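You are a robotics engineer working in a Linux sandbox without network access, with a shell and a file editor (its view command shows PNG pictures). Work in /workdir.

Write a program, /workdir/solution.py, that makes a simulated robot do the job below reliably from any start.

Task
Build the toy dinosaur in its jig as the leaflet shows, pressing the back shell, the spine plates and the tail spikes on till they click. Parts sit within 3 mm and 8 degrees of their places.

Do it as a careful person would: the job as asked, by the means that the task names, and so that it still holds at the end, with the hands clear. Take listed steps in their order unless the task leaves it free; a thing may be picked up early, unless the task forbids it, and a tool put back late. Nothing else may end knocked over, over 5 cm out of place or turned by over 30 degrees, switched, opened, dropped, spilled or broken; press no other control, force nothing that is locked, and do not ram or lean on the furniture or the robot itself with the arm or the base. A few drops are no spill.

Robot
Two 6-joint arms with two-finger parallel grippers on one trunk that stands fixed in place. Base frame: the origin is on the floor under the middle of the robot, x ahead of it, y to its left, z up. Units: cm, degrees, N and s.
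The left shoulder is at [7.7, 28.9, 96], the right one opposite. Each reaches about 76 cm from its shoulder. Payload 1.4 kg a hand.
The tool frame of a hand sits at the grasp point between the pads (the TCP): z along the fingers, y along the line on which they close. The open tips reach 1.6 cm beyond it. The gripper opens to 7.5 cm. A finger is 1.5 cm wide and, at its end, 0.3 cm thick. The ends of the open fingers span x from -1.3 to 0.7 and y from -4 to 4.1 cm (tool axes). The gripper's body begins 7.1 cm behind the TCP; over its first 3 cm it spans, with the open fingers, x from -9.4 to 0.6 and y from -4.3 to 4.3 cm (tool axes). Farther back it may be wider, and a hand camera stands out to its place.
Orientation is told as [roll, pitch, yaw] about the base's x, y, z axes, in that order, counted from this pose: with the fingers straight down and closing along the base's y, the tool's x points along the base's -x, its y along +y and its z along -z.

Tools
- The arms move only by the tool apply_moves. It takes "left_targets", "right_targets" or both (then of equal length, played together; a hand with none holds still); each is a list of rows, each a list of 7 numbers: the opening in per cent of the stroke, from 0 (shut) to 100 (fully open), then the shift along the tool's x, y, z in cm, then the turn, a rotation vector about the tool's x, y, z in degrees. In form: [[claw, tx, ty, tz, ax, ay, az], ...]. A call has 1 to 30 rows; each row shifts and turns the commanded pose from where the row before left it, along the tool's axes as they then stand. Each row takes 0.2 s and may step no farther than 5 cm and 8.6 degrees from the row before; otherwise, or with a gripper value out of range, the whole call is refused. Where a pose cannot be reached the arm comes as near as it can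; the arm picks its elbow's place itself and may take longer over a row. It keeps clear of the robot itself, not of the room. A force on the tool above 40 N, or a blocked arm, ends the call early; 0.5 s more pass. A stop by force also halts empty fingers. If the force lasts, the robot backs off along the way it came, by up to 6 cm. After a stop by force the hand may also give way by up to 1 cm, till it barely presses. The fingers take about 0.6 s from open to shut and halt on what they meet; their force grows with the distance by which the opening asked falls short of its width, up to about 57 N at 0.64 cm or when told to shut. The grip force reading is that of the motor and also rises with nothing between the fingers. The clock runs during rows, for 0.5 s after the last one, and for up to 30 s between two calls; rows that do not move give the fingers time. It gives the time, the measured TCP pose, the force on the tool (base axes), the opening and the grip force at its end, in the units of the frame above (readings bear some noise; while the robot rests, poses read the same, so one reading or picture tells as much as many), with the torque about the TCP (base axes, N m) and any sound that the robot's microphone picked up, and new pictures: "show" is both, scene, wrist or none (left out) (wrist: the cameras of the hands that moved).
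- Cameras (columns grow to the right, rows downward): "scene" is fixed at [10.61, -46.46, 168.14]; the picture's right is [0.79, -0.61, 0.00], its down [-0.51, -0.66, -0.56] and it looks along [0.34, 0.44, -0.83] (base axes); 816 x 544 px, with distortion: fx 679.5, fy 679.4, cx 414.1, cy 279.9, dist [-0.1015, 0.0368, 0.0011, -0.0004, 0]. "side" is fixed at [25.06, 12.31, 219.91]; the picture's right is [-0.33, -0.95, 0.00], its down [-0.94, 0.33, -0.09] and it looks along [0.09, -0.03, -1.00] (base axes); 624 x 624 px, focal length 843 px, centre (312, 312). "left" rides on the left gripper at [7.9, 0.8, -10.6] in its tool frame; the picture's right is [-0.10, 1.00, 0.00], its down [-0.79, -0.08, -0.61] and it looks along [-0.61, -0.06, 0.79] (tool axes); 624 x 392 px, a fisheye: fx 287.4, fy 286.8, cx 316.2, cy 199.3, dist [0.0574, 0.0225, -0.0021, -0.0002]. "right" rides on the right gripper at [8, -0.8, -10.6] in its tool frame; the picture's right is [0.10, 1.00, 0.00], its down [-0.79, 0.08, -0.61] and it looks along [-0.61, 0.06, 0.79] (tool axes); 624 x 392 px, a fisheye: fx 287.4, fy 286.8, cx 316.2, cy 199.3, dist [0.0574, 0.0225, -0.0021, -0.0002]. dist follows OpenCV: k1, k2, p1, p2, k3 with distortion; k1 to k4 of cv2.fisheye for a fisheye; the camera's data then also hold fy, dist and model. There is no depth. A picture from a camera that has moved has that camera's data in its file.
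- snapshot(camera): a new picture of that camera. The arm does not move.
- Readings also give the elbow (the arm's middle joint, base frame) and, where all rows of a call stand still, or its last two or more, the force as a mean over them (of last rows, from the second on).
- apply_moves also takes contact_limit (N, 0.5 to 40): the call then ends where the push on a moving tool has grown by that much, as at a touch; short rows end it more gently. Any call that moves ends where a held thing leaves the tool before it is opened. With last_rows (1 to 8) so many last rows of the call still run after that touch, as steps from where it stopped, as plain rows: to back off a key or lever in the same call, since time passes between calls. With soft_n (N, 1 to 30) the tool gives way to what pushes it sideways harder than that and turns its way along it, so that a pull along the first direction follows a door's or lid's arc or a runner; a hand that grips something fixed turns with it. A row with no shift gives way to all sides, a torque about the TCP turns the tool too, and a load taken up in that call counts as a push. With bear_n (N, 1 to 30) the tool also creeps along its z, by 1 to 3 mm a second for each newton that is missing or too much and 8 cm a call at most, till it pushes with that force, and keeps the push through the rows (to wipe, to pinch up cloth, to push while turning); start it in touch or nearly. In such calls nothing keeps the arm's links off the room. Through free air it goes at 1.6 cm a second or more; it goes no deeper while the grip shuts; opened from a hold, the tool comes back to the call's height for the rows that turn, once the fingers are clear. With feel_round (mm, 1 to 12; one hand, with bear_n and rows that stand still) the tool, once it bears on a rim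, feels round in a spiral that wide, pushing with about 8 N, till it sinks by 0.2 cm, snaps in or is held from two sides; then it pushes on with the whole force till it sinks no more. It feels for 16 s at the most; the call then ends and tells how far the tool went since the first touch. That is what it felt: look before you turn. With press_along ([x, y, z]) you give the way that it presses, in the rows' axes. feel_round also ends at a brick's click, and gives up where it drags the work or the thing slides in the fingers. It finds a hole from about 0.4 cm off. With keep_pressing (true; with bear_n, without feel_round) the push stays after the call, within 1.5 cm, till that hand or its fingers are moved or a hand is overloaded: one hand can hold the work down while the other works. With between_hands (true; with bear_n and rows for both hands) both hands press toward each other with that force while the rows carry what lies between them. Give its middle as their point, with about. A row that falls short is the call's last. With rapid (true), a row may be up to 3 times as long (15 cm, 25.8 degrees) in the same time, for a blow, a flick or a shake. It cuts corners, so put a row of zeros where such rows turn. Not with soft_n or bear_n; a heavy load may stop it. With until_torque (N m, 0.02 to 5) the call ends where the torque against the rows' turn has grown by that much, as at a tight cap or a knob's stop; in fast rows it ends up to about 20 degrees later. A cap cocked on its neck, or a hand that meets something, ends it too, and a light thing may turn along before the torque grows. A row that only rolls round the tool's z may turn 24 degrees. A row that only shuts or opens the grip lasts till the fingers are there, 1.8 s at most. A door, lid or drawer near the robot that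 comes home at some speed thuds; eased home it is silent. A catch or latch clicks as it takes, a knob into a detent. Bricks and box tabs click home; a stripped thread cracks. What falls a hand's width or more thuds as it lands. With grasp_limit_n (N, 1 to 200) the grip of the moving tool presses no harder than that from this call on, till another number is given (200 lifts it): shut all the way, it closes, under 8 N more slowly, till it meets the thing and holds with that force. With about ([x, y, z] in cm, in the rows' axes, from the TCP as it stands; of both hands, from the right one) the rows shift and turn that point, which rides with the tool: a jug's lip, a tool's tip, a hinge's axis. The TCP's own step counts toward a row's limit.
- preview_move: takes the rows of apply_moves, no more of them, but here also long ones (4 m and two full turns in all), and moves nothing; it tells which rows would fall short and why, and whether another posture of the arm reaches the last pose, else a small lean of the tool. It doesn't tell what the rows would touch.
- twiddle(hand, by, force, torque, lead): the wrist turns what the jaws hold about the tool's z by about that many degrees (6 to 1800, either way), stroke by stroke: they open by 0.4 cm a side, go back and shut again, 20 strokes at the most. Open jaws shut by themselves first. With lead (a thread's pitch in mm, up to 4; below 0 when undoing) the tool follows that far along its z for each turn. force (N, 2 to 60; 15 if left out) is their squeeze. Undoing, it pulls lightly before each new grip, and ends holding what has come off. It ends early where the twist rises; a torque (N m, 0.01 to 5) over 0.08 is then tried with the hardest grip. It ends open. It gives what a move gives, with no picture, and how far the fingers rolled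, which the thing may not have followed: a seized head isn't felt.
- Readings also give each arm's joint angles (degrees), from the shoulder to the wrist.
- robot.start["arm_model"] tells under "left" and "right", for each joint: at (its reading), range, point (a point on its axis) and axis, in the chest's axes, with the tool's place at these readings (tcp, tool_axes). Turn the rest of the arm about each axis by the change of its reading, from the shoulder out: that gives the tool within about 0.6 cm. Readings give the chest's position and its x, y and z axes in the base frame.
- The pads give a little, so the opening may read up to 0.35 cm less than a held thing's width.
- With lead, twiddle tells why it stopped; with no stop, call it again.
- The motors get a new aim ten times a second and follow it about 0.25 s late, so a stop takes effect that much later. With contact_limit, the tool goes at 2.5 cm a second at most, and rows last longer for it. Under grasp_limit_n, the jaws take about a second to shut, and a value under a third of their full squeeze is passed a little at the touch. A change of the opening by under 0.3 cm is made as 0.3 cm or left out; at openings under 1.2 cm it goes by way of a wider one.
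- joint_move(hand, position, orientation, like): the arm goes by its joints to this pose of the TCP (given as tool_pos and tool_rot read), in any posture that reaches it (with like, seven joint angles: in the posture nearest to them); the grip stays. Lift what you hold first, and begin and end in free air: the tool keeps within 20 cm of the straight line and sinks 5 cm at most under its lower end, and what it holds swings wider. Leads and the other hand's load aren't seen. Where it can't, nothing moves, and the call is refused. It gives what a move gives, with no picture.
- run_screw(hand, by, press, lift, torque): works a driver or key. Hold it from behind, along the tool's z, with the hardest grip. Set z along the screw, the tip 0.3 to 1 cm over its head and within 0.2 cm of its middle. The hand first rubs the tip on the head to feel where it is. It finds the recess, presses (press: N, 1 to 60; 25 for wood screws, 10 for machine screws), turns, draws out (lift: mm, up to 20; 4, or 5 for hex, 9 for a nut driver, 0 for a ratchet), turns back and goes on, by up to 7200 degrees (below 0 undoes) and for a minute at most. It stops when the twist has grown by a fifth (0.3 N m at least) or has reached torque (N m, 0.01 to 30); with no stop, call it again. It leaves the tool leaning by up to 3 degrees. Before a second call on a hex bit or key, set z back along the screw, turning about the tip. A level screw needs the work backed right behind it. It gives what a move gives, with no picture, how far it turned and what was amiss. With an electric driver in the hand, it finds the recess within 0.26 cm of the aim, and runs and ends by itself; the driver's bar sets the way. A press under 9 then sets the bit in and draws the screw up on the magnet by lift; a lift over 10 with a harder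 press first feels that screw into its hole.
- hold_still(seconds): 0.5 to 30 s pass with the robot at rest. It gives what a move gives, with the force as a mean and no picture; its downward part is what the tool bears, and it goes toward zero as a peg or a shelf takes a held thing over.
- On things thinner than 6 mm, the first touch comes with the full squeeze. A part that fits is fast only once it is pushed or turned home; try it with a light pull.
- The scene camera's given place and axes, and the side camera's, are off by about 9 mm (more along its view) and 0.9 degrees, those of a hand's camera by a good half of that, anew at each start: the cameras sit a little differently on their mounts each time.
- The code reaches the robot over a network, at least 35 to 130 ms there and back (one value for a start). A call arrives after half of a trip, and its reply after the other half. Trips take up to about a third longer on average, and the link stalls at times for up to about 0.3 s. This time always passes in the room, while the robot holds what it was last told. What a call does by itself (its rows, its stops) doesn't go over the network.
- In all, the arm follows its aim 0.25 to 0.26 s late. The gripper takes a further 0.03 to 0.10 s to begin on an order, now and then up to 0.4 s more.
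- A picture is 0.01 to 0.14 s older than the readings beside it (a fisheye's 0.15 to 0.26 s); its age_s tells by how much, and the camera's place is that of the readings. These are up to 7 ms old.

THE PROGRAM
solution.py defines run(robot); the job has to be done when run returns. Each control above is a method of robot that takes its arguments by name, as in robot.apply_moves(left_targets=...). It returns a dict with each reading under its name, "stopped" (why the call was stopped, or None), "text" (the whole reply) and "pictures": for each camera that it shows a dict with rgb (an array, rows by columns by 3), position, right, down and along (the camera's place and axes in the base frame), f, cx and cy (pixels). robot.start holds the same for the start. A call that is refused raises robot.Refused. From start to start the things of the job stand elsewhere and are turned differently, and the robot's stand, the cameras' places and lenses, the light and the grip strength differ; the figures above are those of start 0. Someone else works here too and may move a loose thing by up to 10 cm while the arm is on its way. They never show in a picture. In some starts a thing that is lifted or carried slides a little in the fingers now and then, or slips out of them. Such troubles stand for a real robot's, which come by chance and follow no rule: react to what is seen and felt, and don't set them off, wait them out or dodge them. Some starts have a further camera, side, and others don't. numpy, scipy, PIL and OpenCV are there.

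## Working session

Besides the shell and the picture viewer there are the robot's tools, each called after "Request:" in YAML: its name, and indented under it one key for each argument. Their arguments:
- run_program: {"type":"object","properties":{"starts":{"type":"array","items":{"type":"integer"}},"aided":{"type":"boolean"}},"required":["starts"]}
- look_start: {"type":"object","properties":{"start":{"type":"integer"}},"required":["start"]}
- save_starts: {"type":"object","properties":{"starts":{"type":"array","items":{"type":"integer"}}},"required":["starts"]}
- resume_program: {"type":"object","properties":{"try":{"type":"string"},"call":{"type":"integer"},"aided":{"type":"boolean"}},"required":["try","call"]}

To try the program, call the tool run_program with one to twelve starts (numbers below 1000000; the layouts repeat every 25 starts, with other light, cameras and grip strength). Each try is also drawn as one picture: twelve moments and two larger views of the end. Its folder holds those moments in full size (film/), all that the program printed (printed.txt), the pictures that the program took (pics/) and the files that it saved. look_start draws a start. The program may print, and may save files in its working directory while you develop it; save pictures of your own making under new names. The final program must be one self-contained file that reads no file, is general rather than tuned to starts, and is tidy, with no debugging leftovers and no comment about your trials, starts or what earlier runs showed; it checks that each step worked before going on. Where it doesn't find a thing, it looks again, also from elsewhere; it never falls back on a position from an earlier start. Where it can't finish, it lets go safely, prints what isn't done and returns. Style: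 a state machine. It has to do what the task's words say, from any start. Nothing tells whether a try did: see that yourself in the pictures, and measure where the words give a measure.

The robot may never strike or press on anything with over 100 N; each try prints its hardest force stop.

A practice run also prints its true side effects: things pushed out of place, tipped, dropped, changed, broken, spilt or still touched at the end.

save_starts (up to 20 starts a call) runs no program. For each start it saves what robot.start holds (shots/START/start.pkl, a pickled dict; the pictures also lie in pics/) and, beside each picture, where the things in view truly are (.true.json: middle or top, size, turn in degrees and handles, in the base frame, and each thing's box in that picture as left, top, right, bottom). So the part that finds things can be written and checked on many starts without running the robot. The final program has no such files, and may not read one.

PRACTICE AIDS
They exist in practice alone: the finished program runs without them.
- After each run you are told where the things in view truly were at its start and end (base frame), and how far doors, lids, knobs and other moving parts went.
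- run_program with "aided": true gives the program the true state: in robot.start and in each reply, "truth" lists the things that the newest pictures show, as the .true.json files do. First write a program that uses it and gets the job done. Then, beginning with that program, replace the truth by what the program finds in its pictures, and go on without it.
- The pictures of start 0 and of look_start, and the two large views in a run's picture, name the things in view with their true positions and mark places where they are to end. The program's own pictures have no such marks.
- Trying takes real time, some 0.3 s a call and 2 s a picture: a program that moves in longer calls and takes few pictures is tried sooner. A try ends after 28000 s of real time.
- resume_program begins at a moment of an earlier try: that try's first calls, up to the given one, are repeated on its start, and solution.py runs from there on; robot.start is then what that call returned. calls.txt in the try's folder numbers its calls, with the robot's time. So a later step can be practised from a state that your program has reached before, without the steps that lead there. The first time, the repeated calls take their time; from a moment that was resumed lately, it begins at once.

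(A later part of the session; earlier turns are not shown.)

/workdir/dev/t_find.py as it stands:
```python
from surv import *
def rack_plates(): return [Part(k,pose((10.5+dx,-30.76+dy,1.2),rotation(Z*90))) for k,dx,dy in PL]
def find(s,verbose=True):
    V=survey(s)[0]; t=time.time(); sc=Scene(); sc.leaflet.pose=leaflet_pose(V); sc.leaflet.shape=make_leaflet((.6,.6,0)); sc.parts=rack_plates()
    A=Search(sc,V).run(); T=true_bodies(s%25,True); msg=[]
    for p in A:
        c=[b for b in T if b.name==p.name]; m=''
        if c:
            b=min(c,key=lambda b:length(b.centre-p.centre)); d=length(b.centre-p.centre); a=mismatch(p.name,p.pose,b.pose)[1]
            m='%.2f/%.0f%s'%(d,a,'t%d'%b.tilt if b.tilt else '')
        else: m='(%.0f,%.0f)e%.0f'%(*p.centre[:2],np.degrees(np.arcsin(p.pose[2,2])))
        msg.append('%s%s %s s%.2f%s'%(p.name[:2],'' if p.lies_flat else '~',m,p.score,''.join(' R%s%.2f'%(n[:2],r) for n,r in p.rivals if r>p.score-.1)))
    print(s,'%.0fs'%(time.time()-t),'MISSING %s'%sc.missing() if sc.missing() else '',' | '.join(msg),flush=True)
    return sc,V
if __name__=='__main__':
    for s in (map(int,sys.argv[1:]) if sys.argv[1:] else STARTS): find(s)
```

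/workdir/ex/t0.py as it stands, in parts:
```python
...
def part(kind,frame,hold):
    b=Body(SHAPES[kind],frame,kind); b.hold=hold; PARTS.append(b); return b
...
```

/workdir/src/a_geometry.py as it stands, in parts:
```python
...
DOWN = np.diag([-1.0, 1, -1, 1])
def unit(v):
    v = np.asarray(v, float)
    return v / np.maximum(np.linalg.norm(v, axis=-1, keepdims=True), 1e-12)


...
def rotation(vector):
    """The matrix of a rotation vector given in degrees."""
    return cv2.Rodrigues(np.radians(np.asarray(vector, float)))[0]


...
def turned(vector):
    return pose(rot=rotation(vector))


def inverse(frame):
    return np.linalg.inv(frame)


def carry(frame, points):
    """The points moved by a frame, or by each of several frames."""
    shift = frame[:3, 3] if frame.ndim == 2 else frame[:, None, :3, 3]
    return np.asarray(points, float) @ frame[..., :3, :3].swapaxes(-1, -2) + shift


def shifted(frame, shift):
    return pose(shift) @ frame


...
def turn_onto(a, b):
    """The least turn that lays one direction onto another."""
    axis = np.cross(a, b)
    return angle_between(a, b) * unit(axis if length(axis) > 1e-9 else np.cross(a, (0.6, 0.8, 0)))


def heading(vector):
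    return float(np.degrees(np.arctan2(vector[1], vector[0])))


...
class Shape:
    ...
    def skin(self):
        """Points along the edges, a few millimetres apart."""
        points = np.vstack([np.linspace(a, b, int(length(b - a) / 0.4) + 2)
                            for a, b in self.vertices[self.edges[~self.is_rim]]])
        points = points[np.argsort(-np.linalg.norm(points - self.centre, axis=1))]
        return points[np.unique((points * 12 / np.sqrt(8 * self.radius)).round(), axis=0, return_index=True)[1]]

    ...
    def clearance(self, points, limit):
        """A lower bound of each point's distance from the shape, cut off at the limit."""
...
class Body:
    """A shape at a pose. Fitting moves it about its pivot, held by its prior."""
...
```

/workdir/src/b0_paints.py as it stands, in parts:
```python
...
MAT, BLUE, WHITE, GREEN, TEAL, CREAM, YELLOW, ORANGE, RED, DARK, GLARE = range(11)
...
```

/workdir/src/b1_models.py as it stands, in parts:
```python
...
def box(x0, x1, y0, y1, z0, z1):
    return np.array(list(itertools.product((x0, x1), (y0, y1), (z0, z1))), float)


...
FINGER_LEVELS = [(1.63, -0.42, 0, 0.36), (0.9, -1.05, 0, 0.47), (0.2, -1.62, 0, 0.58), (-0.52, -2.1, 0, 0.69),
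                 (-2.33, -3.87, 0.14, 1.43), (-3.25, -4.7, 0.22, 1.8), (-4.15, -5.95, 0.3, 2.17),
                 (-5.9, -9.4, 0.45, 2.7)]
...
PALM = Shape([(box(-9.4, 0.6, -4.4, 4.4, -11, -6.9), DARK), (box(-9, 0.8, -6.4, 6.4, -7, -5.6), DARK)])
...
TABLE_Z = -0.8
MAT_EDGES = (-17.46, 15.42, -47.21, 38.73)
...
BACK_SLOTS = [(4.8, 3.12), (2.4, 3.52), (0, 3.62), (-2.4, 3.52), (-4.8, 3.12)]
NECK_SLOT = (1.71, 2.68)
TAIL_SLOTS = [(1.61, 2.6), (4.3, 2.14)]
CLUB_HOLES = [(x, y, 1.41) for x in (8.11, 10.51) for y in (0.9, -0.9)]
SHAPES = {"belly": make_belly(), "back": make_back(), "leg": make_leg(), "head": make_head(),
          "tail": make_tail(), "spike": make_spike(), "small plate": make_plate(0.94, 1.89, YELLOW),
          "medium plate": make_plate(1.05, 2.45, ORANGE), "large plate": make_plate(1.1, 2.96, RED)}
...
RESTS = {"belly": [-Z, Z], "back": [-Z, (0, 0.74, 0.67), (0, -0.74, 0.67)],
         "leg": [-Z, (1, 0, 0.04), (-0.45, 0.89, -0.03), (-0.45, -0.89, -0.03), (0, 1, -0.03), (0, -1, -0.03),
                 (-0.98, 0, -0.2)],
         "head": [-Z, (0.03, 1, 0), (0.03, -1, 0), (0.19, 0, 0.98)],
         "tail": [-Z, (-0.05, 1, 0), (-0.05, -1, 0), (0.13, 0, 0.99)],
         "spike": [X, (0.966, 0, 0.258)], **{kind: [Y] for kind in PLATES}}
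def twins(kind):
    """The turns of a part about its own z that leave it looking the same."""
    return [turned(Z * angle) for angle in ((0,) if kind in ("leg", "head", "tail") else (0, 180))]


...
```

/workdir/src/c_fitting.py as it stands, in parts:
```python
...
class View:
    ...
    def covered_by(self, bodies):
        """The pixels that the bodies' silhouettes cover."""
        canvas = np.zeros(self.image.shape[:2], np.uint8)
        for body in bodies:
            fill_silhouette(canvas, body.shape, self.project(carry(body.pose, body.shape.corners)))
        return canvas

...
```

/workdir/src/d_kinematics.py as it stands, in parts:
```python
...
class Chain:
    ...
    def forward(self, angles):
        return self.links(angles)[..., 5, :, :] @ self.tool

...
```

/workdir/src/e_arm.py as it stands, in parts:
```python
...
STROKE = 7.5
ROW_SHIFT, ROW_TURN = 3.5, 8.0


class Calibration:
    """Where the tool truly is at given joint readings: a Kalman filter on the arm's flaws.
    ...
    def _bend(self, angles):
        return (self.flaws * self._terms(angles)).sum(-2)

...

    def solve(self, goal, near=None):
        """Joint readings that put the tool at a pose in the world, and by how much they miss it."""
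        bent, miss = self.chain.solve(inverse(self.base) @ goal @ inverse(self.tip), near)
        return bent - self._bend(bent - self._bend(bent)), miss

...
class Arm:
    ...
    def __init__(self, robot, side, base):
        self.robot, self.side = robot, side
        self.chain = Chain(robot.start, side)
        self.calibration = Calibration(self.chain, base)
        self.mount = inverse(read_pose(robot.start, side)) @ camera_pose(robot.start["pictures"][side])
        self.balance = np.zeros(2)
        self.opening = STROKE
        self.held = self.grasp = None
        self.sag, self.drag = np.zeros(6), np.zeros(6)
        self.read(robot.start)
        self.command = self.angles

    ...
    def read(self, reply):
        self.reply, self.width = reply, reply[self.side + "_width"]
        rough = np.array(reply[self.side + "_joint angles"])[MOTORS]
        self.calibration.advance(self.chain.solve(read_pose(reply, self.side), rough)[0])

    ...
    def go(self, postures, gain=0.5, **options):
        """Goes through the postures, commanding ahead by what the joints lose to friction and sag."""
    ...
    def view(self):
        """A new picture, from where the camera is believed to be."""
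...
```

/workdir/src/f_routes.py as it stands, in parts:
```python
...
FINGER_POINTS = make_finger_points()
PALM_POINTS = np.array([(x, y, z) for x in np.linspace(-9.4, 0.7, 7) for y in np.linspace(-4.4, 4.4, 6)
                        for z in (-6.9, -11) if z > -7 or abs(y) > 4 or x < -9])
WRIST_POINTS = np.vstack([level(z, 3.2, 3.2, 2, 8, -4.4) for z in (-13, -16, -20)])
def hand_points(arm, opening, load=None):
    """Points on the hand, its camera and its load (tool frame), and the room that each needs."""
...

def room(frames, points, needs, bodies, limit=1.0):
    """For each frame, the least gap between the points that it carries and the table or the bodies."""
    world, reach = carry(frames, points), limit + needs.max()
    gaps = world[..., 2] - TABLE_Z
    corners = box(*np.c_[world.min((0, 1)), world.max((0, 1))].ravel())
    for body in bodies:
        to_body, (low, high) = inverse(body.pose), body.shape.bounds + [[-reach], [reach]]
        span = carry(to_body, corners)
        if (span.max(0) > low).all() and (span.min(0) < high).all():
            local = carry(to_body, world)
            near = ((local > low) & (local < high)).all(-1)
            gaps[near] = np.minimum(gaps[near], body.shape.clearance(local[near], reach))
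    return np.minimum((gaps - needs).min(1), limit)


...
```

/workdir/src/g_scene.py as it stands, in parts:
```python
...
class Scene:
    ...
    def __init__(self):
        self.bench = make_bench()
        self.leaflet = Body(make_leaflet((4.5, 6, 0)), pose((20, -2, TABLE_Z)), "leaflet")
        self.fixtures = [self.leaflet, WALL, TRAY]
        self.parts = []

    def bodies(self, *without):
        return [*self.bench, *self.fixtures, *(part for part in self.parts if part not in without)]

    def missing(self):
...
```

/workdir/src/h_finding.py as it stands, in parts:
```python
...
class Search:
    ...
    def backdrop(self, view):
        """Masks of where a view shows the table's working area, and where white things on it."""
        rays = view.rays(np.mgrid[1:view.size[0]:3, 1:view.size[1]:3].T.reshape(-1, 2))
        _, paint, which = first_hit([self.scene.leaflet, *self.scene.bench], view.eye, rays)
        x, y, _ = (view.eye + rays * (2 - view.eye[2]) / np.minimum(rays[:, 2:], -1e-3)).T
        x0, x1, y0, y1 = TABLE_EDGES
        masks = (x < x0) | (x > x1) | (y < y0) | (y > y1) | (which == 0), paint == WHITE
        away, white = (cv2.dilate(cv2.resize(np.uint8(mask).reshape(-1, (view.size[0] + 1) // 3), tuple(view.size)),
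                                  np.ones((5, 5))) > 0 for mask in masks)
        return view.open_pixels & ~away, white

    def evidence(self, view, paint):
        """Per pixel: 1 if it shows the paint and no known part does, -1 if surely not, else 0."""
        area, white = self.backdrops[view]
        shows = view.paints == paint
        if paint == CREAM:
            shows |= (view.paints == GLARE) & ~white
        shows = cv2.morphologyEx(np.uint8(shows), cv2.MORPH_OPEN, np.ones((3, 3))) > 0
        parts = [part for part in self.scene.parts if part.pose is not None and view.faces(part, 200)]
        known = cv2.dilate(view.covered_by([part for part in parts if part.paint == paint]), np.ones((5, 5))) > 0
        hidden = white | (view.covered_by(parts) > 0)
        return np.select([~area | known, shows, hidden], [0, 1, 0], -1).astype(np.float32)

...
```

View /workdir/v/a.png

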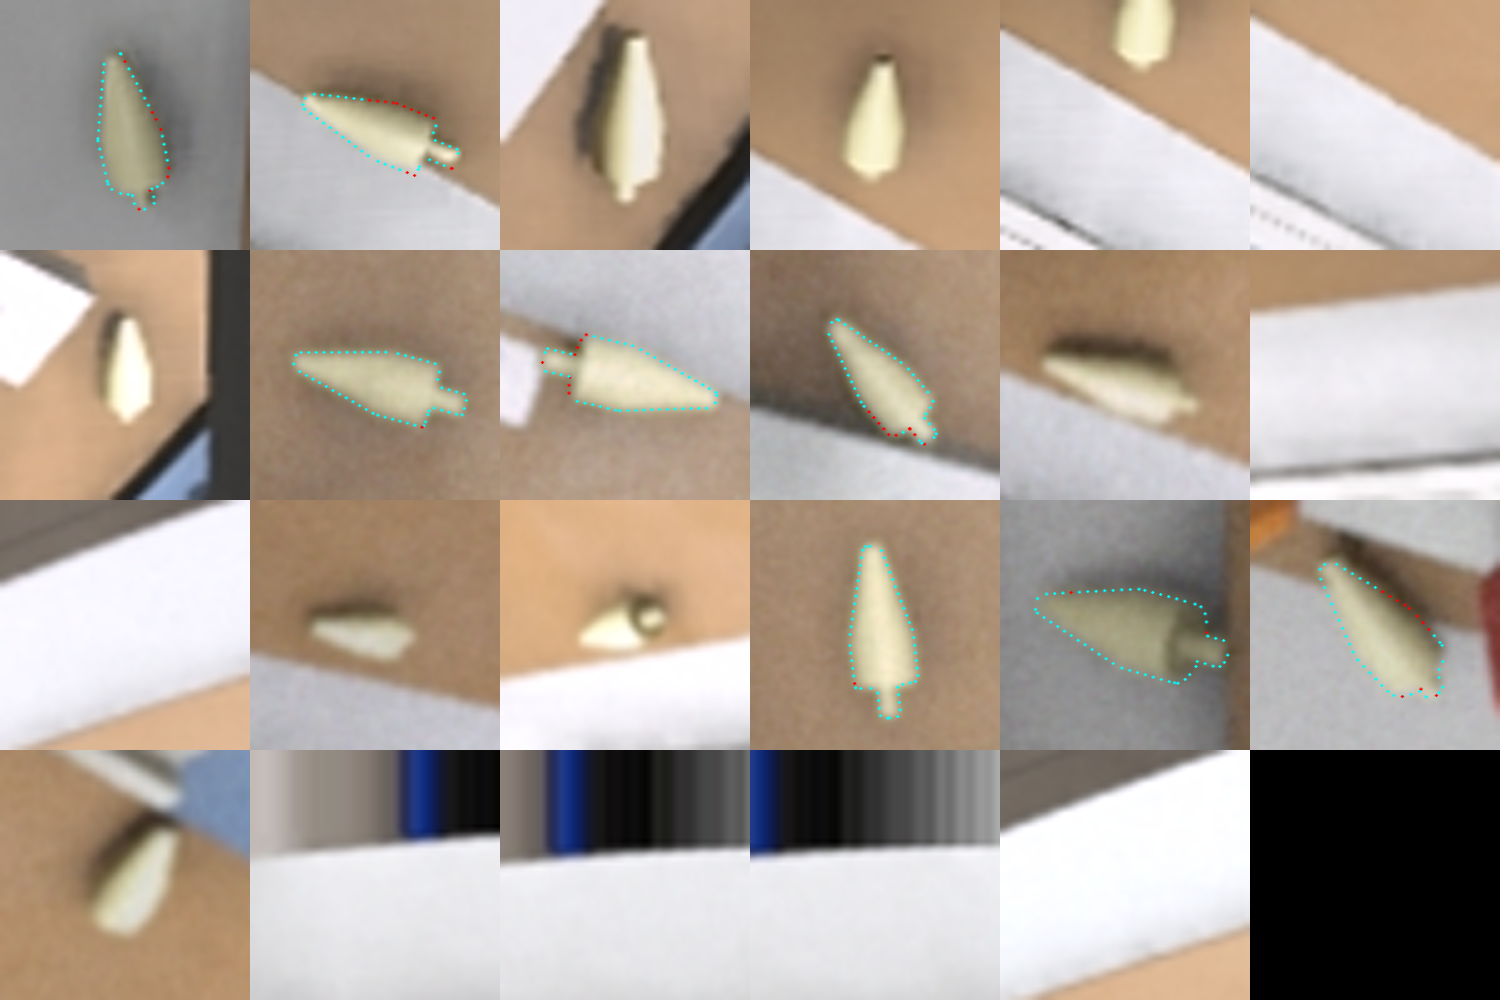

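```bash
cd /workdir && python3 - <<'E'
s=open('/workdir/src/h_finding.py').read()
s=s.replace('''        hidden = white | (view.covered_by(parts) > 0)
''','''        hidden = white | (view.covered_by(parts) > 0) | (view.paints == GLARE)
        if paint == CREAM:
            hidden |= mat & (view.paints != MAT)
''')
s=s.replace("area, white = self.backdrops[view]","area, white, mat = self.backdrops[view]")
s=s.replace('''        """Masks of where a view shows the table's working area, and where white things on it."""''','''        """Masks of where a view shows the table's working area, the white things on it, and the mat."""''')
s=s.replace('''(which == 0), paint == WHITE
        away, white = (cv2.dilate(cv2.resize(np.uint8(mask).reshape(-1, (view.size[0] + 1) // 3), tuple(view.size)),
                                  np.ones((5, 5))) > 0 for mask in masks)
        return view.open_pixels & ~away, white''','''(which == 0), paint == WHITE, paint == MAT
        away, white, mat = (cv2.dilate(cv2.resize(np.uint8(mask).reshape(-1, (view.size[0] + 1) // 3), tuple(view.size)),
                                       np.ones((5, 5))) > 0 for mask in masks)
        return view.open_pixels & ~away, white, mat''')
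s=s.replace("shows |= (view.paints == GLARE) & ~white","shows |= (view.paints == GLARE) & mat & ~white")
open('/workdir/src/h_finding.py','w').write(s)

s=open('/workdir/src/e_arm.py').read()
s=s.replace('''    def solve(self, goal, near=None):''','''    def balls(self, angles):
        """The centres of balls, of BALL_RADII, that cover the arm's links and its hand."""
        tool, points, axes = self.chain.joints(angles + self._bend(angles))
        shoulder, elbow, wrist, motor = np.moveaxis(points[..., 1:5, :], -2, 0)
        hand = np.moveaxis(carry(tool, [(-4.4, 0, -16.6), (-4.4, 0, -7), (0, 0, -1), (8, 0, -10.6)]), -2, 0)
        centres = [(shoulder + elbow) / 2, *np.linspace(elbow, wrist, 5), hand[0] + 6.5 * unit(motor - hand[0]), *hand]
        return carry(self.base, np.stack(centres, -2))

    def solve(self, goal, near=None):''')
s=s.replace('''ROW_SHIFT, ROW_TURN = 3.5, 8.0
''','''ROW_SHIFT, ROW_TURN = 3.5, 8.0
BALL_RADII = np.array([5, 6, 5, 4.7, 4.7, 5, 4.6, 4.2, 8, 4.5, 2])
LINK_BALLS = slice(0, 8)
''')
s=s.replace("self.held = self.grasp = None","self.held = self.grasp = self.partner = None")
s=s.replace("tool, points, axes = self.chain.joints(angles + self._bend(angles))\n        shoulder","tool, points, _ = self.chain.joints(angles + self._bend(angles))\n        shoulder")
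open('/workdir/src/e_arm.py','w').write(s)

s=open('/workdir/src/f_routes.py').read()
head=s[:s.index('def room(frames')]
open('/workdir/src/f_routes.py','w').write(head+'''def room(points, needs, bodies, limit=1.0):
    """For each set of points, the least gap between them and the table or the bodies, up to a limit."""
    gaps, reach = points[..., 2] - TABLE_Z, limit + needs.max()
    corners = box(*np.c_[points.min((0, 1)), points.max((0, 1))].ravel())
    for body in bodies:
        to_body, (low, high) = inverse(body.pose), body.shape.bounds + [[-reach], [reach]]
        span = carry(to_body, corners)
        if (span.max(0) > low).all() and (span.min(0) < high).all():
            local = carry(to_body, points)
            near = ((local > low) & (local < high)).all(-1)
            gaps[near] = np.minimum(gaps[near], body.shape.clearance(local[near], reach))
    return np.minimum((gaps - needs).min(1), limit)


def room_from_robot(arm, angles):
    """For each posture, the gap between the hand and the robot's beam, shoulder and upper arm."""
    tools, joints, _ = arm.chain.joints(angles)
    hull = np.vstack([box(-0.4, 0.4, -4.1, 4.1, 1.6, 1.6)[::2], PALM.corners, WRIST_POINTS, arm.mount[:3, 3]])
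    points = carry(tools, hull)
    beyond = np.abs(points - [0, 0, 81.2]) - [16.3, 44, 4.4]
    gaps = np.linalg.norm(np.maximum(beyond, 0), axis=-1) + np.minimum(beyond.max(-1), 0)
    for start, end, radius in ((joints[:, 0] - 4 * Z, joints[:, 0] + 4 * Z, 7.3), (joints[:, 1], joints[:, 2], 4.4)):
        offset, along = points - start[:, None], (end - start)[:, None]
        share = np.clip((offset * along).sum(-1) / (along * along).sum(-1), 0, 1)
        gaps = np.minimum(gaps, np.linalg.norm(offset - share[..., None] * along, axis=-1) - radius)
    gaps[:, -1] -= 1.2
    return gaps.min(1)


def room_for_arm(arm, angles, scene):
    """For each posture, the least gap of the links to the fixtures and of the hand to the robot."""
    links = arm.calibration.balls(angles)[:, LINK_BALLS]
    return np.minimum(room(links, BALL_RADII[LINK_BALLS], scene.fixtures, 5.0), room_from_robot(arm, angles))


def room_from_partner(arm, angles):
    own, other = arm.calibration.balls(angles), arm.partner.calibration.balls(arm.partner.angles)
    return (np.linalg.norm(own[:, :, None] - other, axis=-1) - BALL_RADII - BALL_RADII[:, None]).min((1, 2))


def reach(arm, frames, scene):
    """Postures for poses in the world, and how awkward each is (inf where it is out of reach)."""
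    angles, miss = arm.calibration.solve(frames)
    low, high = arm.chain.safe
    spare, gap = np.minimum(angles - low, high - angles), room_for_arm(arm, angles, scene)
    cost = (np.maximum(1 - spare / [10, 10, 25, 10, 20, 8], 0) ** 2).sum(1) + np.maximum(1 - gap / 3, 0) ** 2
    return angles, np.where((miss < 0.02) & (spare.min(1) > 0) & (gap > 0.6), cost, np.inf)


def find_route(arm, goal, scene):
    """Postures that lead to the goal through free air, as low as is safe; or None."""
    load = None if arm.held is None else carry(arm.grasp, arm.held.shape.skin)
    points, needs = hand_points(arm, max(arm.opening, arm.width), load)
    ends, bodies = np.array([arm.angles, goal]), scene.bodies(arm.held)

    def gaps(postures):
        return np.min([room(carry(arm.calibration.tool(postures), points), needs, bodies, 2.0),
                       room_for_arm(arm, postures, scene) + 0.8, room_from_partner(arm, postures)], axis=0)

    def clear(route):
        marks = carry(arm.chain.forward(route), [(0, 0, 0), (9, 0, -10), (-9, 0, -10)])
        counts = np.linalg.norm(np.diff(marks, axis=0), axis=2).max(1) / 1.2 + 2
        path = np.vstack([np.linspace(a, b, int(n)) for a, b, n in zip(route, route[1:], counts)])
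        away = np.linalg.norm(arm.chain.forward(path)[:, None, :3, 3] - marks[[0, -1], 0], axis=2)
        wanted = np.minimum((end_gaps + 0.25 * away).min(1), 1.8)
        return all((gaps(path[k::3]) >= wanted[k::3]).all() for k in range(min(3, len(path))))

    end_gaps = np.minimum(gaps(ends), 1.4) - 0.3
    chance = np.random.default_rng(0)
    for attempt in range(80):
        lift = min(2.5 * attempt, 12.5) + chance.uniform(-12, 8) * (attempt > 5)
        shifts = Z * lift + chance.normal(0, 0.2 * attempt, (2, 3)) * [1, 1, 0.2] * (attempt > 5)
        frames = np.array([shifted(f, s) for f, s in zip(arm.chain.forward(ends), shifts)])
        route = np.vstack([ends[:1], arm.chain.solve(frames, ends, arm.chain.safe, 0.05)[0], ends[1:]])
        if clear(route):
            return route[1:]
    return None


def travel(arm, goal, scene):
    """Takes the arm to a posture by a free route. Returns whether it got there."""
    route = find_route(arm, goal, scene)
    return route is not None and arm.go(np.repeat(route, [2, 2, 1], axis=0))


def parking(arm, scene):
    """A folded posture, swung as far outward as the room allows."""
    postures = np.array([[swing, -12, 108, 62, 90, 0] for swing in range(-30, 31, 10)], float)
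    return postures[np.argmax(np.minimum(room_for_arm(arm, postures, scene), 4.0))]


def viewpoints(arm, target, distance, scene):
    """Free postures from which the camera sees a point, the steep and easy ones first."""
    outward = heading(target - carry(arm.calibration.base, arm.chain.points[0]))
    sight = carry(arm.mount, distance * unit([0, -0.15, 1]))
    yaws, pitches = np.array(list(itertools.product(range(-90, 91, 30), range(30, -41, -10)))).T
    frames = np.array([pose(target) @ turned(Z * (outward + yaw)) @ turned(Y * pitch) @ DOWN @ pose(-sight)
                       for yaw, pitch in zip(yaws, pitches)])
    angles, cost = reach(arm, frames, scene)
    points, needs = hand_points(arm, STROKE)
    free = np.minimum(room(carry(frames, points), needs, scene.bodies(), 2.5), room_for_arm(arm, angles, scene))
    cost += np.where(free < 2.5, np.inf, ((pitches - 30) / 25) ** 2 + (yaws / 70) ** 2)
    return [(cost[k], angles[k]) for k in np.argsort(cost) if np.isfinite(cost[k])]
''')
E
cat > src/b2_leaflet.py <<'E'


# ---------------------------------------------------------------- what the leaflet shows

class Site:
    """A place for a part: on the bench, or on the part that sits in another site.

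    The part first meets it when it is depth above its seat. It comes down
    standing off by aside along its own x till it is near that height.
    """

    def __init__(self, name, kind, host, position, yaw=0, depth=0.7, clicks=False, aside=0.0):
        self.name, self.kind, self.host = name, kind, host
        self.local = pose(position, rotation(Z * yaw))
        self.depth, self.clicks, self.aside = depth, clicks, aside
        self.part, self.done = None, False

    @property
    def pose(self):
        if self.host is None:
            return self.local
        return (self.host.pose if self.host.part is None else self.host.part.pose) @ self.local


def make_steps():
    """The leaflet's steps, each a list of sites that may be filled in any order."""
    small, medium, large = PLATES
    belly = Site("belly shell", "belly", None, (0, 0, 5.87), 90, 1.6)
    legs = [Site("leg", "leg", belly, (x, 2.78 * side, -4.87), 90 * side, 1.15, aside=0.5)
            for x in (3.2, -3.2) for side in (1, -1)]
    head = Site("head", "head", belly, (6.87, 0, -1.67), 0, 1.4, aside=0.4)
    tail = Site("tail", "tail", belly, (-6.87, 0, -1.67), 180, 1.4, aside=0.4)
    back = Site("back shell", "back", belly, (0, 0, 0), 0, 0.6, True)
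    ridge = [Site(kind + " on the back", kind, back, (x, 0, z), clicks=True)
             for (x, z), kind in zip(BACK_SLOTS, (small, medium, large, medium, small))]
    ends = [Site(f"{kind} on the {host.name}", kind, host, (x, 0, z), clicks=True)
            for (x, z), kind, host in zip([NECK_SLOT, *TAIL_SLOTS], (small, medium, small), (head, tail, tail))]
    spikes = [Site("tail spike", "spike", tail, hole, depth=0.63, clicks=True) for hole in CLUB_HOLES]
    return [[belly], legs, [head, tail], [back], ridge, ends, spikes]


def make_rack_slots():
    return [Site("rack", None, None, (x, -25.76 - 5 * k, 1.2), 90) for x in (5, 10.5) for k in range(4)]
E
cat > src/i_planning.py <<'E'


# ---------------------------------------------------------------- grasps and plans

# Per kind of part, the ways to pinch it: (centre, closing axis, width, spots of the pad, penalty).
# A spot of the pad is given by its x and its distance from the fingertip.
DEEP, SHALLOW = [(-0.1, 0.65)], [(0, 0.35)]
CORNERS = [(0.22, 0.16), (-0.22, 0.16)]
PINCHES = {
    "belly": [((x, 0, -0.6), Y, 5.4, DEEP, 0.15 * abs(x)) for x in (0, -1.5, 1.5)],
    "back": [((x, 0, 0.7), Y, 5.35, [(-0.1, 0.45)], 0.2 * abs(x)) for x in (0, -1, 1, -2.5, 2.5)],
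    "leg": [((0.885, 0, 4.2), Y, 2.58, DEEP, 0), ((0.51, 0, 4.4), X, 2.52, SHALLOW, 0.5),
            *(((0.84, 0, 3.0), rotation(Z * angle) @ X, width, DEEP, 2.0)
              for angle, width in ((0, 1.7), (30, 2.0), (-30, 2.0), (90, 2.3)))],
    "head": [((2.9, 0, 1.3), Y, 1.95, DEEP, 0), ((1.2, 0, 1.3), Y, 2.2, DEEP, 0.4), ((4.9, 0, 1.12), Y, 2.14, SHALLOW, 0.8),
             ((4.6, 0, 1.12), Z, 2.2, DEEP, 2.0)],
    "tail": [((3.0, 0, 1.1), Y, 2.1, DEEP, 0), ((5.2, 0, 0.9), Y, 1.85, DEEP, 0.4), ((8.4, 0, 0.95), Y, 3.19, SHALLOW, 0.8),
             ((8.4, 0, 0.72), Z, 1.45, DEEP, 2.0)],
    "spike": [((0, 0, 0.68), Y, 1.2, SHALLOW, 0)],
    **{kind: [((0, 0, 1.05), Y, 0.5, DEEP, 0), ((0, 0, 0.466 * high[2]), X, 2 * high[0], SHALLOW + CORNERS, 1.5)]
       for kind in PLATES for high in [SHAPES[kind].bounds[1]]}}
FINGER_GAP = 0.45
HOVER = 2.5
REGRASP_COST = 4.0


class Grasp:
    """The tool's pose in a part's frame, and the width of the part there."""

    def __init__(self, frame, width, centre, penalty=0.0):
        self.frame, self.width, self.centre, self.penalty = frame, width, np.asarray(centre, float), penalty
        self.opening = min(max(width + 2 * FINGER_GAP, 1.5), STROKE)


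@functools.cache
def grasps_of(kind):
    found, shape = [], SHAPES[kind]
    for centre, axis, width, spots, penalty in PINCHES[kind]:
        approach = -Z if abs(axis[2]) < 0.5 else X
        for (x, bite), way, tilt in itertools.product(spots, (1, -1), np.arange(0, 360, 7.5)):
            y, z = way * axis, rotation(axis * tilt) @ approach
            frame = pose(centre, np.c_[np.cross(y, z), y, z]) @ pose((-x, 0, bite - FINGER_LEVELS[0][0]))
            finger = FINGER_POINTS + Y * width / 2
            points = carry(frame, np.vstack([finger, finger * [1, -1, 1], PALM_POINTS]))
            if shape.clearance(points, 0).min() > -0.13:
                found.append(Grasp(frame, width, centre, penalty + 2 * max(0.3 - bite, 0)))
    return found


def way_up(tool):
    """The steepest way out that lies in the plane of the pads."""
    return unit(Z - tool[2, 1] * tool[:3, 1])


def hover_height(part, frame, grasp, site):
    """How far above its place the hand stands clear, with or without the part."""
    tool = frame @ grasp.frame
    sunk = carry(frame, part.shape.corners)[:, 2].max() - carry(tool, FINGER_POINTS)[:, 2].min()
    return max(sunk, 0 if site is None else site.depth) + HOVER


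class Planner:
    """Finds the hand and the grasp that take a part to a site, by way of other places if need be."""

    def __init__(self, scene, arms, part):
        self.scene, self.arms, self.part = scene, arms, part
        self.grasps = list(grasps_of(part.name))

    def costs(self, frame, site=None, among=True):
        """The cost of holding the part at a pose, per arm and grasp; inf where it can't be done."""
        tools = frame @ np.array([grasp.frame for grasp in self.grasps])
        lean, skew = np.degrees(np.arccos(np.clip(-tools[:, 2, 2], -1, 1))), np.degrees(np.arcsin(np.abs(tools[:, 2, 1]) - 1e-9))
        costs = np.where(among & (lean < 62) & (skew < 25), (lean / 45) ** 2 + (skew / 12) ** 2, np.inf) + np.zeros((2, 1))
        bodies = self.scene.bodies(self.part) + [Body(self.part.shape, frame)]
        for arm, cost in zip(self.arms, costs):
            for height in (0, 1):
                live = np.nonzero(np.isfinite(cost))[0]
                if len(live):
                    frames = [shifted(tools[k], height * way_up(tools[k]) * hover_height(self.part, frame, self.grasps[k], site))
                              for k in live]
                    cost[live] += reach(arm, np.array(frames), self.scene)[1] * (1.5 - height)
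            for k in np.nonzero(np.isfinite(cost))[0]:
                cost[k] += self.grasps[k].penalty + self.tightness(arm, tools[k], self.grasps[k], bodies)
        return costs

    def tightness(self, arm, tool, grasp, bodies):
        """The cost of the little room that the hand has at a grasp and on the way out of it."""
        points, needs = hand_points(arm, grasp.opening)
        lifts = way_up(tool) * np.array([0, 0.6, 1.3, 2.2, 3.4, 5])[:, None, None]
        gap = room(carry(tool, points) + lifts, needs, bodies, 0.35).min()
        if gap > -0.1:
            shut = room(carry(tool, hand_points(arm, grasp.width)[0])[None], needs, bodies[:-1], 0.35)[0]
            gap = min(gap, shut)
        return np.inf if gap < -0.04 else 2 * (1 - gap / 0.35) ** 2

    def poses_in(self, site):
        yaws = range(0, 360, 15) if self.part.name == "spike" else None
        return [site.pose @ twin for twin in (twins(self.part.name) if yaws is None else (turned(Z * yaw) for yaw in yaws))]

    def stops(self, target):
        """(site, poses) of the places where the part may be set down on its way, the nearest first."""
        if self.part.name in PLATES:
            spare = [site for site in self.scene.sites if site.part is None and (site.host is None or site.host.done)
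                     and site.kind in (None, *PLATES) and site.kind != self.part.name]
            return [(site, [frame]) for site in spare for frame in self.poses_in(site)]
        lying = turned(turn_onto(RESTS[self.part.name][0], -Z)) @ pose(-self.part.shape.centre)
        lying = shifted(lying, -Z * carry(lying, self.part.shape.corners)[:, 2].min())
        spots = np.array(list(itertools.product((-12.5, -10, -2, 4, 10.5), range(-44, 36, 4), [0])))
        spots = spots[np.argsort(np.linalg.norm(spots - (self.part.centre + 2 * target.pose[:3, 3]) / 3, axis=1))]
        found, others = [], [body for body in self.scene.bodies(self.part) if body.name != "mat"]
        for spot in spots:
            frames = np.array([pose(spot, rotation(Z * yaw)) @ lying for yaw in range(0, 360, 30)])
            skins = carry(frames, self.part.shape.skin[::3])
            on_mat = ((skins[..., :2] > np.add(MAT_EDGES[::2], 0.8)) & (skins[..., :2] < np.add(MAT_EDGES[1::2], -0.8))).all((1, 2))
            free = room(skins + Z * 0.01, np.zeros(1), others, 0.8) >= 0.8
            found += [(None, [frame]) for frame in frames[on_mat & free]]
        return found

    def plan(self, target, start):
        """(cost, arm, grasp, site, pose) of the first leg of the cheapest way, or None.

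        start holds the cost of taking the part up, per arm and grasp.
        """
        def leg(costs, site, frame, more=0.0):
            arm, grasp = np.unravel_index(np.argmin(start + costs), start.shape)
            return (start + costs).min() + more, self.arms[arm], self.grasps[grasp], site, frame

        if not np.isfinite(start).any():
            return None
        frames = self.poses_in(target)
        ends = [self.costs(frame, target) for frame in frames]
        end = np.min(ends, axis=0)
        best = min((leg(costs, target, frame) for costs, frame in zip(ends, frames)), key=lambda way: way[0])
        bound = start.min() + end.min() + REGRASP_COST
        if best[0] > bound + 1:
            among = (start < start.min() + 3) | (end < end.min() + 3)
            stops, tried = self.stops(target), 0
            for site, (frame,) in stops:
                costs = self.costs(frame, site, among)
                best = min(best, leg(costs, site, frame, (costs + end).min() + REGRASP_COST), key=lambda way: way[0])
                tried += np.isfinite(best[0])
                if tried > 40:
                    break
            if not np.isfinite(best[0]) and np.isfinite(bound):
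                stops = stops[::1 + len(stops) // 120]
                table = np.array([self.costs(frame, site) for site, (frame,) in stops])
                last = (table + end).min((1, 2))
                for (site, (frame,)), costs in zip(stops, table):
                    more = ((table + costs).min((1, 2)) + last).min() + 2 * REGRASP_COST
                    best = min(best, leg(costs, site, frame, more), key=lambda way: way[0])
        return best if np.isfinite(best[0]) else None
E
python3 - <<'E'
s=open('/workdir/src/g_scene.py').read()
s=s.replace('''        self.parts = []

''','''        self.parts = []
        self.steps = make_steps()
        self.sites = [*itertools.chain(*self.steps), *make_rack_slots()]

''',1)
open('/workdir/src/g_scene.py','w').write(s)
E
cd dev; cat > mkscenes.py <<'E'
from t_find import *
for s in map(int,sys.argv[1:]):
    sc,V=find(s); pickle.dump((sc.leaflet.pose,[(p.name,p.pose) for p in sc.parts[8:]]),open(f'scene{s}.pkl','wb'))
E
(python3 mkscenes.py 25 26 27 28 29 30 31 47 > /tmp/f1.txt &  python3 mkscenes.py 32 33 34 37 38 45 46 > /tmp/f2.txt; wait); cat /tmp/f1.txt /tmp/f2.txt | sed 's/le~\? [^|]*| //g' | cut -c1-260
```

```text
25 14s  he 0.04/1 s0.79 | ba 0.07/1 s0.77 | sp~ (-16,-35)e-5 s0.88 | sp (-5,-43)e0 s0.94 | be 0.06/1 s0.89 Rbe0.80 | ta 0.02/0 s0.64 Rta0.60 | sp (16,-38)e-15 s0.68 | sp~ (11,-17)e-1 s0.61
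26 10s  he 0.04/0 s0.78 | ba 0.06/3t3 s0.85 | be 0.06/0 s0.85 Rbe0.83 | ta 0.06/0 s0.69 Rta0.63 | sp (15,-38)e-15 s0.68 | sp (14,-19)e-0 s0.62 | sp~ (-17,-35)e-7 s0.67 | sp (15,-30)e-15 s0.43
27 8s  ta 0.03/0 s0.80 | ba 0.08/0 s0.90 | sp (-13,-22)e-15 s0.81 | sp (-14,-37)e0 s0.77 | be 0.05/0 s0.81 | he 0.06/1 s0.74 | sp (13,-12)e-15 s0.56 | sp~ (18,-46)e-6 s0.55
28 8s  he 0.06/1 s0.90 | ba~ 0.23/9t10 s0.81 | sp~ (9,-22)e-11 s0.76 | sp (2,-24)e-0 s0.76 | sp (-6,-38)e-0 s0.79 | be 0.07/1 s0.87 | sp~ (-15,-39)e-5 s0.77 | ta 0.03/0 s0.75 Rta0.73
29 7s  he~ 0.11/8t7 s0.78 | ta 0.06/0 s0.91 | ba 0.06/1 s0.93 | sp (-14,-41)e0 s0.75 | be 0.09/1 s0.85 | sp (-12,-36)e-0 s0.75 | sp (19,-45)e-15 s0.56 | sp~ (3,-28)e-5 s0.58
30 6s  he 0.05/1 s0.75 | ta 0.02/1 s0.89 Rta0.85 | ba~ 0.23/9t12 s0.87 | sp (-12,-37)e0 s0.78 | sp~ (5,-45)e-9 s0.92 | be 0.05/1 s0.87 | sp (11,-50)e-15 s0.72 | sp~ (6,-22)e-4 s0.62
31 9s  ta 0.03/0 s0.85 | he~ 0.08/7t7 s0.81 | ba 0.09/1 s0.83 | sp (-14,-28)e0 s0.82 | sp~ (-6,-39)e-6 s0.88 | be 0.05/1 s0.74 Rbe0.73 | sp (13,-51)e-15 s0.59 | sp (13,-36)e-15 s0.53
47 9s  he~ 0.18/93t90 s0.94 | ta 0.03/0 s0.81 | ba 0.06/0 s0.87 | be 0.07/1 s0.76 | sp (13,-50)e0 s0.72 | sp~ (12,-11)e1 s0.63 | sp (-1,-22)e0 s0.57 | sp~ (14,-16)e-5 s0.49
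32 11s MISSING ['spike'] he~ 0.14/4t3 s0.86 | ba 0.06/0 s0.82 | sp~ (-12,-39)e-7 s0.77 | be 0.05/1 s0.81 | sp~ (-4,-36)e-4 s0.72 | sp~ (-17,-35)e-5 s0.69 | ta 0.05/0 s0.52 Rta0.49
33 8s  ta 0.04/0 s0.91 | he 0.08/0 s0.86 | ba~ 0.15/6t4 s0.78 | sp~ (-11,-43)e-5 s0.81 | sp (4,-49)e-15 s0.67 | be 0.06/1 s0.71 | sp~ (15,-35)e4 s0.57 | sp (8,-8)e0 s0.43
34 9s  he 0.08/0 s0.78 | ta 0.11/1 s0.78 | ba 0.06/1 s0.87 Rba0.82 | sp~ (-12,-40)e-9 s0.91 | sp (-3,-45)e0 s0.89 | sp (-16,-9)e0 s0.69 | sp~ (9,-18)e-11 s0.68 | be 0.09/0 s0.69
37 7s  ta 0.03/0 s0.84 Rta0.78 | he 0.04/0 s0.75 | ba~ 0.17/4t4 s0.89 | sp (-0,-42)e-0 s0.88 | be 0.05/1 s0.82 | sp (-14,-27)e0 s0.74 | sp (-8,-26)e0 s0.70 | sp (15,-28)e0 s0.61
38 15s  he 0.07/0 s0.79 | sp~ (0,-44)e-4 s0.83 | sp (-16,-18)e0 s0.86 | ta 0.05/0 s0.66 Rta0.58 | ba 0.10/0 s0.72 | sp (13,-17)e0 s0.65 | sp (13,-37)e0 s0.64 | be 0.05/0 s0.72 Rbe0.64
45 8s  ta 0.02/0 s0.83 Rta0.75 | he 0.07/0 s0.94 | ba 0.09/0 s0.84 | sp (11,-49)e-15 s0.79 | sp (3,-45)e0 s0.87 | be 0.07/1 s0.77 | sp (-16,-15)e-15 s0.73 | sp (4,-22)e-15 s0.61
46 8s  he~ 0.07/8t8 s0.90 | ta 0.03/0 s0.92 | ba 0.05/0 s0.85 | sp~ (-16,-15)e-1 s0.75 | sp~ (-6,-33)e-3 s0.78 | sp~ (-7,-40)e-4 s0.89 | be 0.05/1 s0.82 | sp (-17,-26)e-15 s0.69
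```

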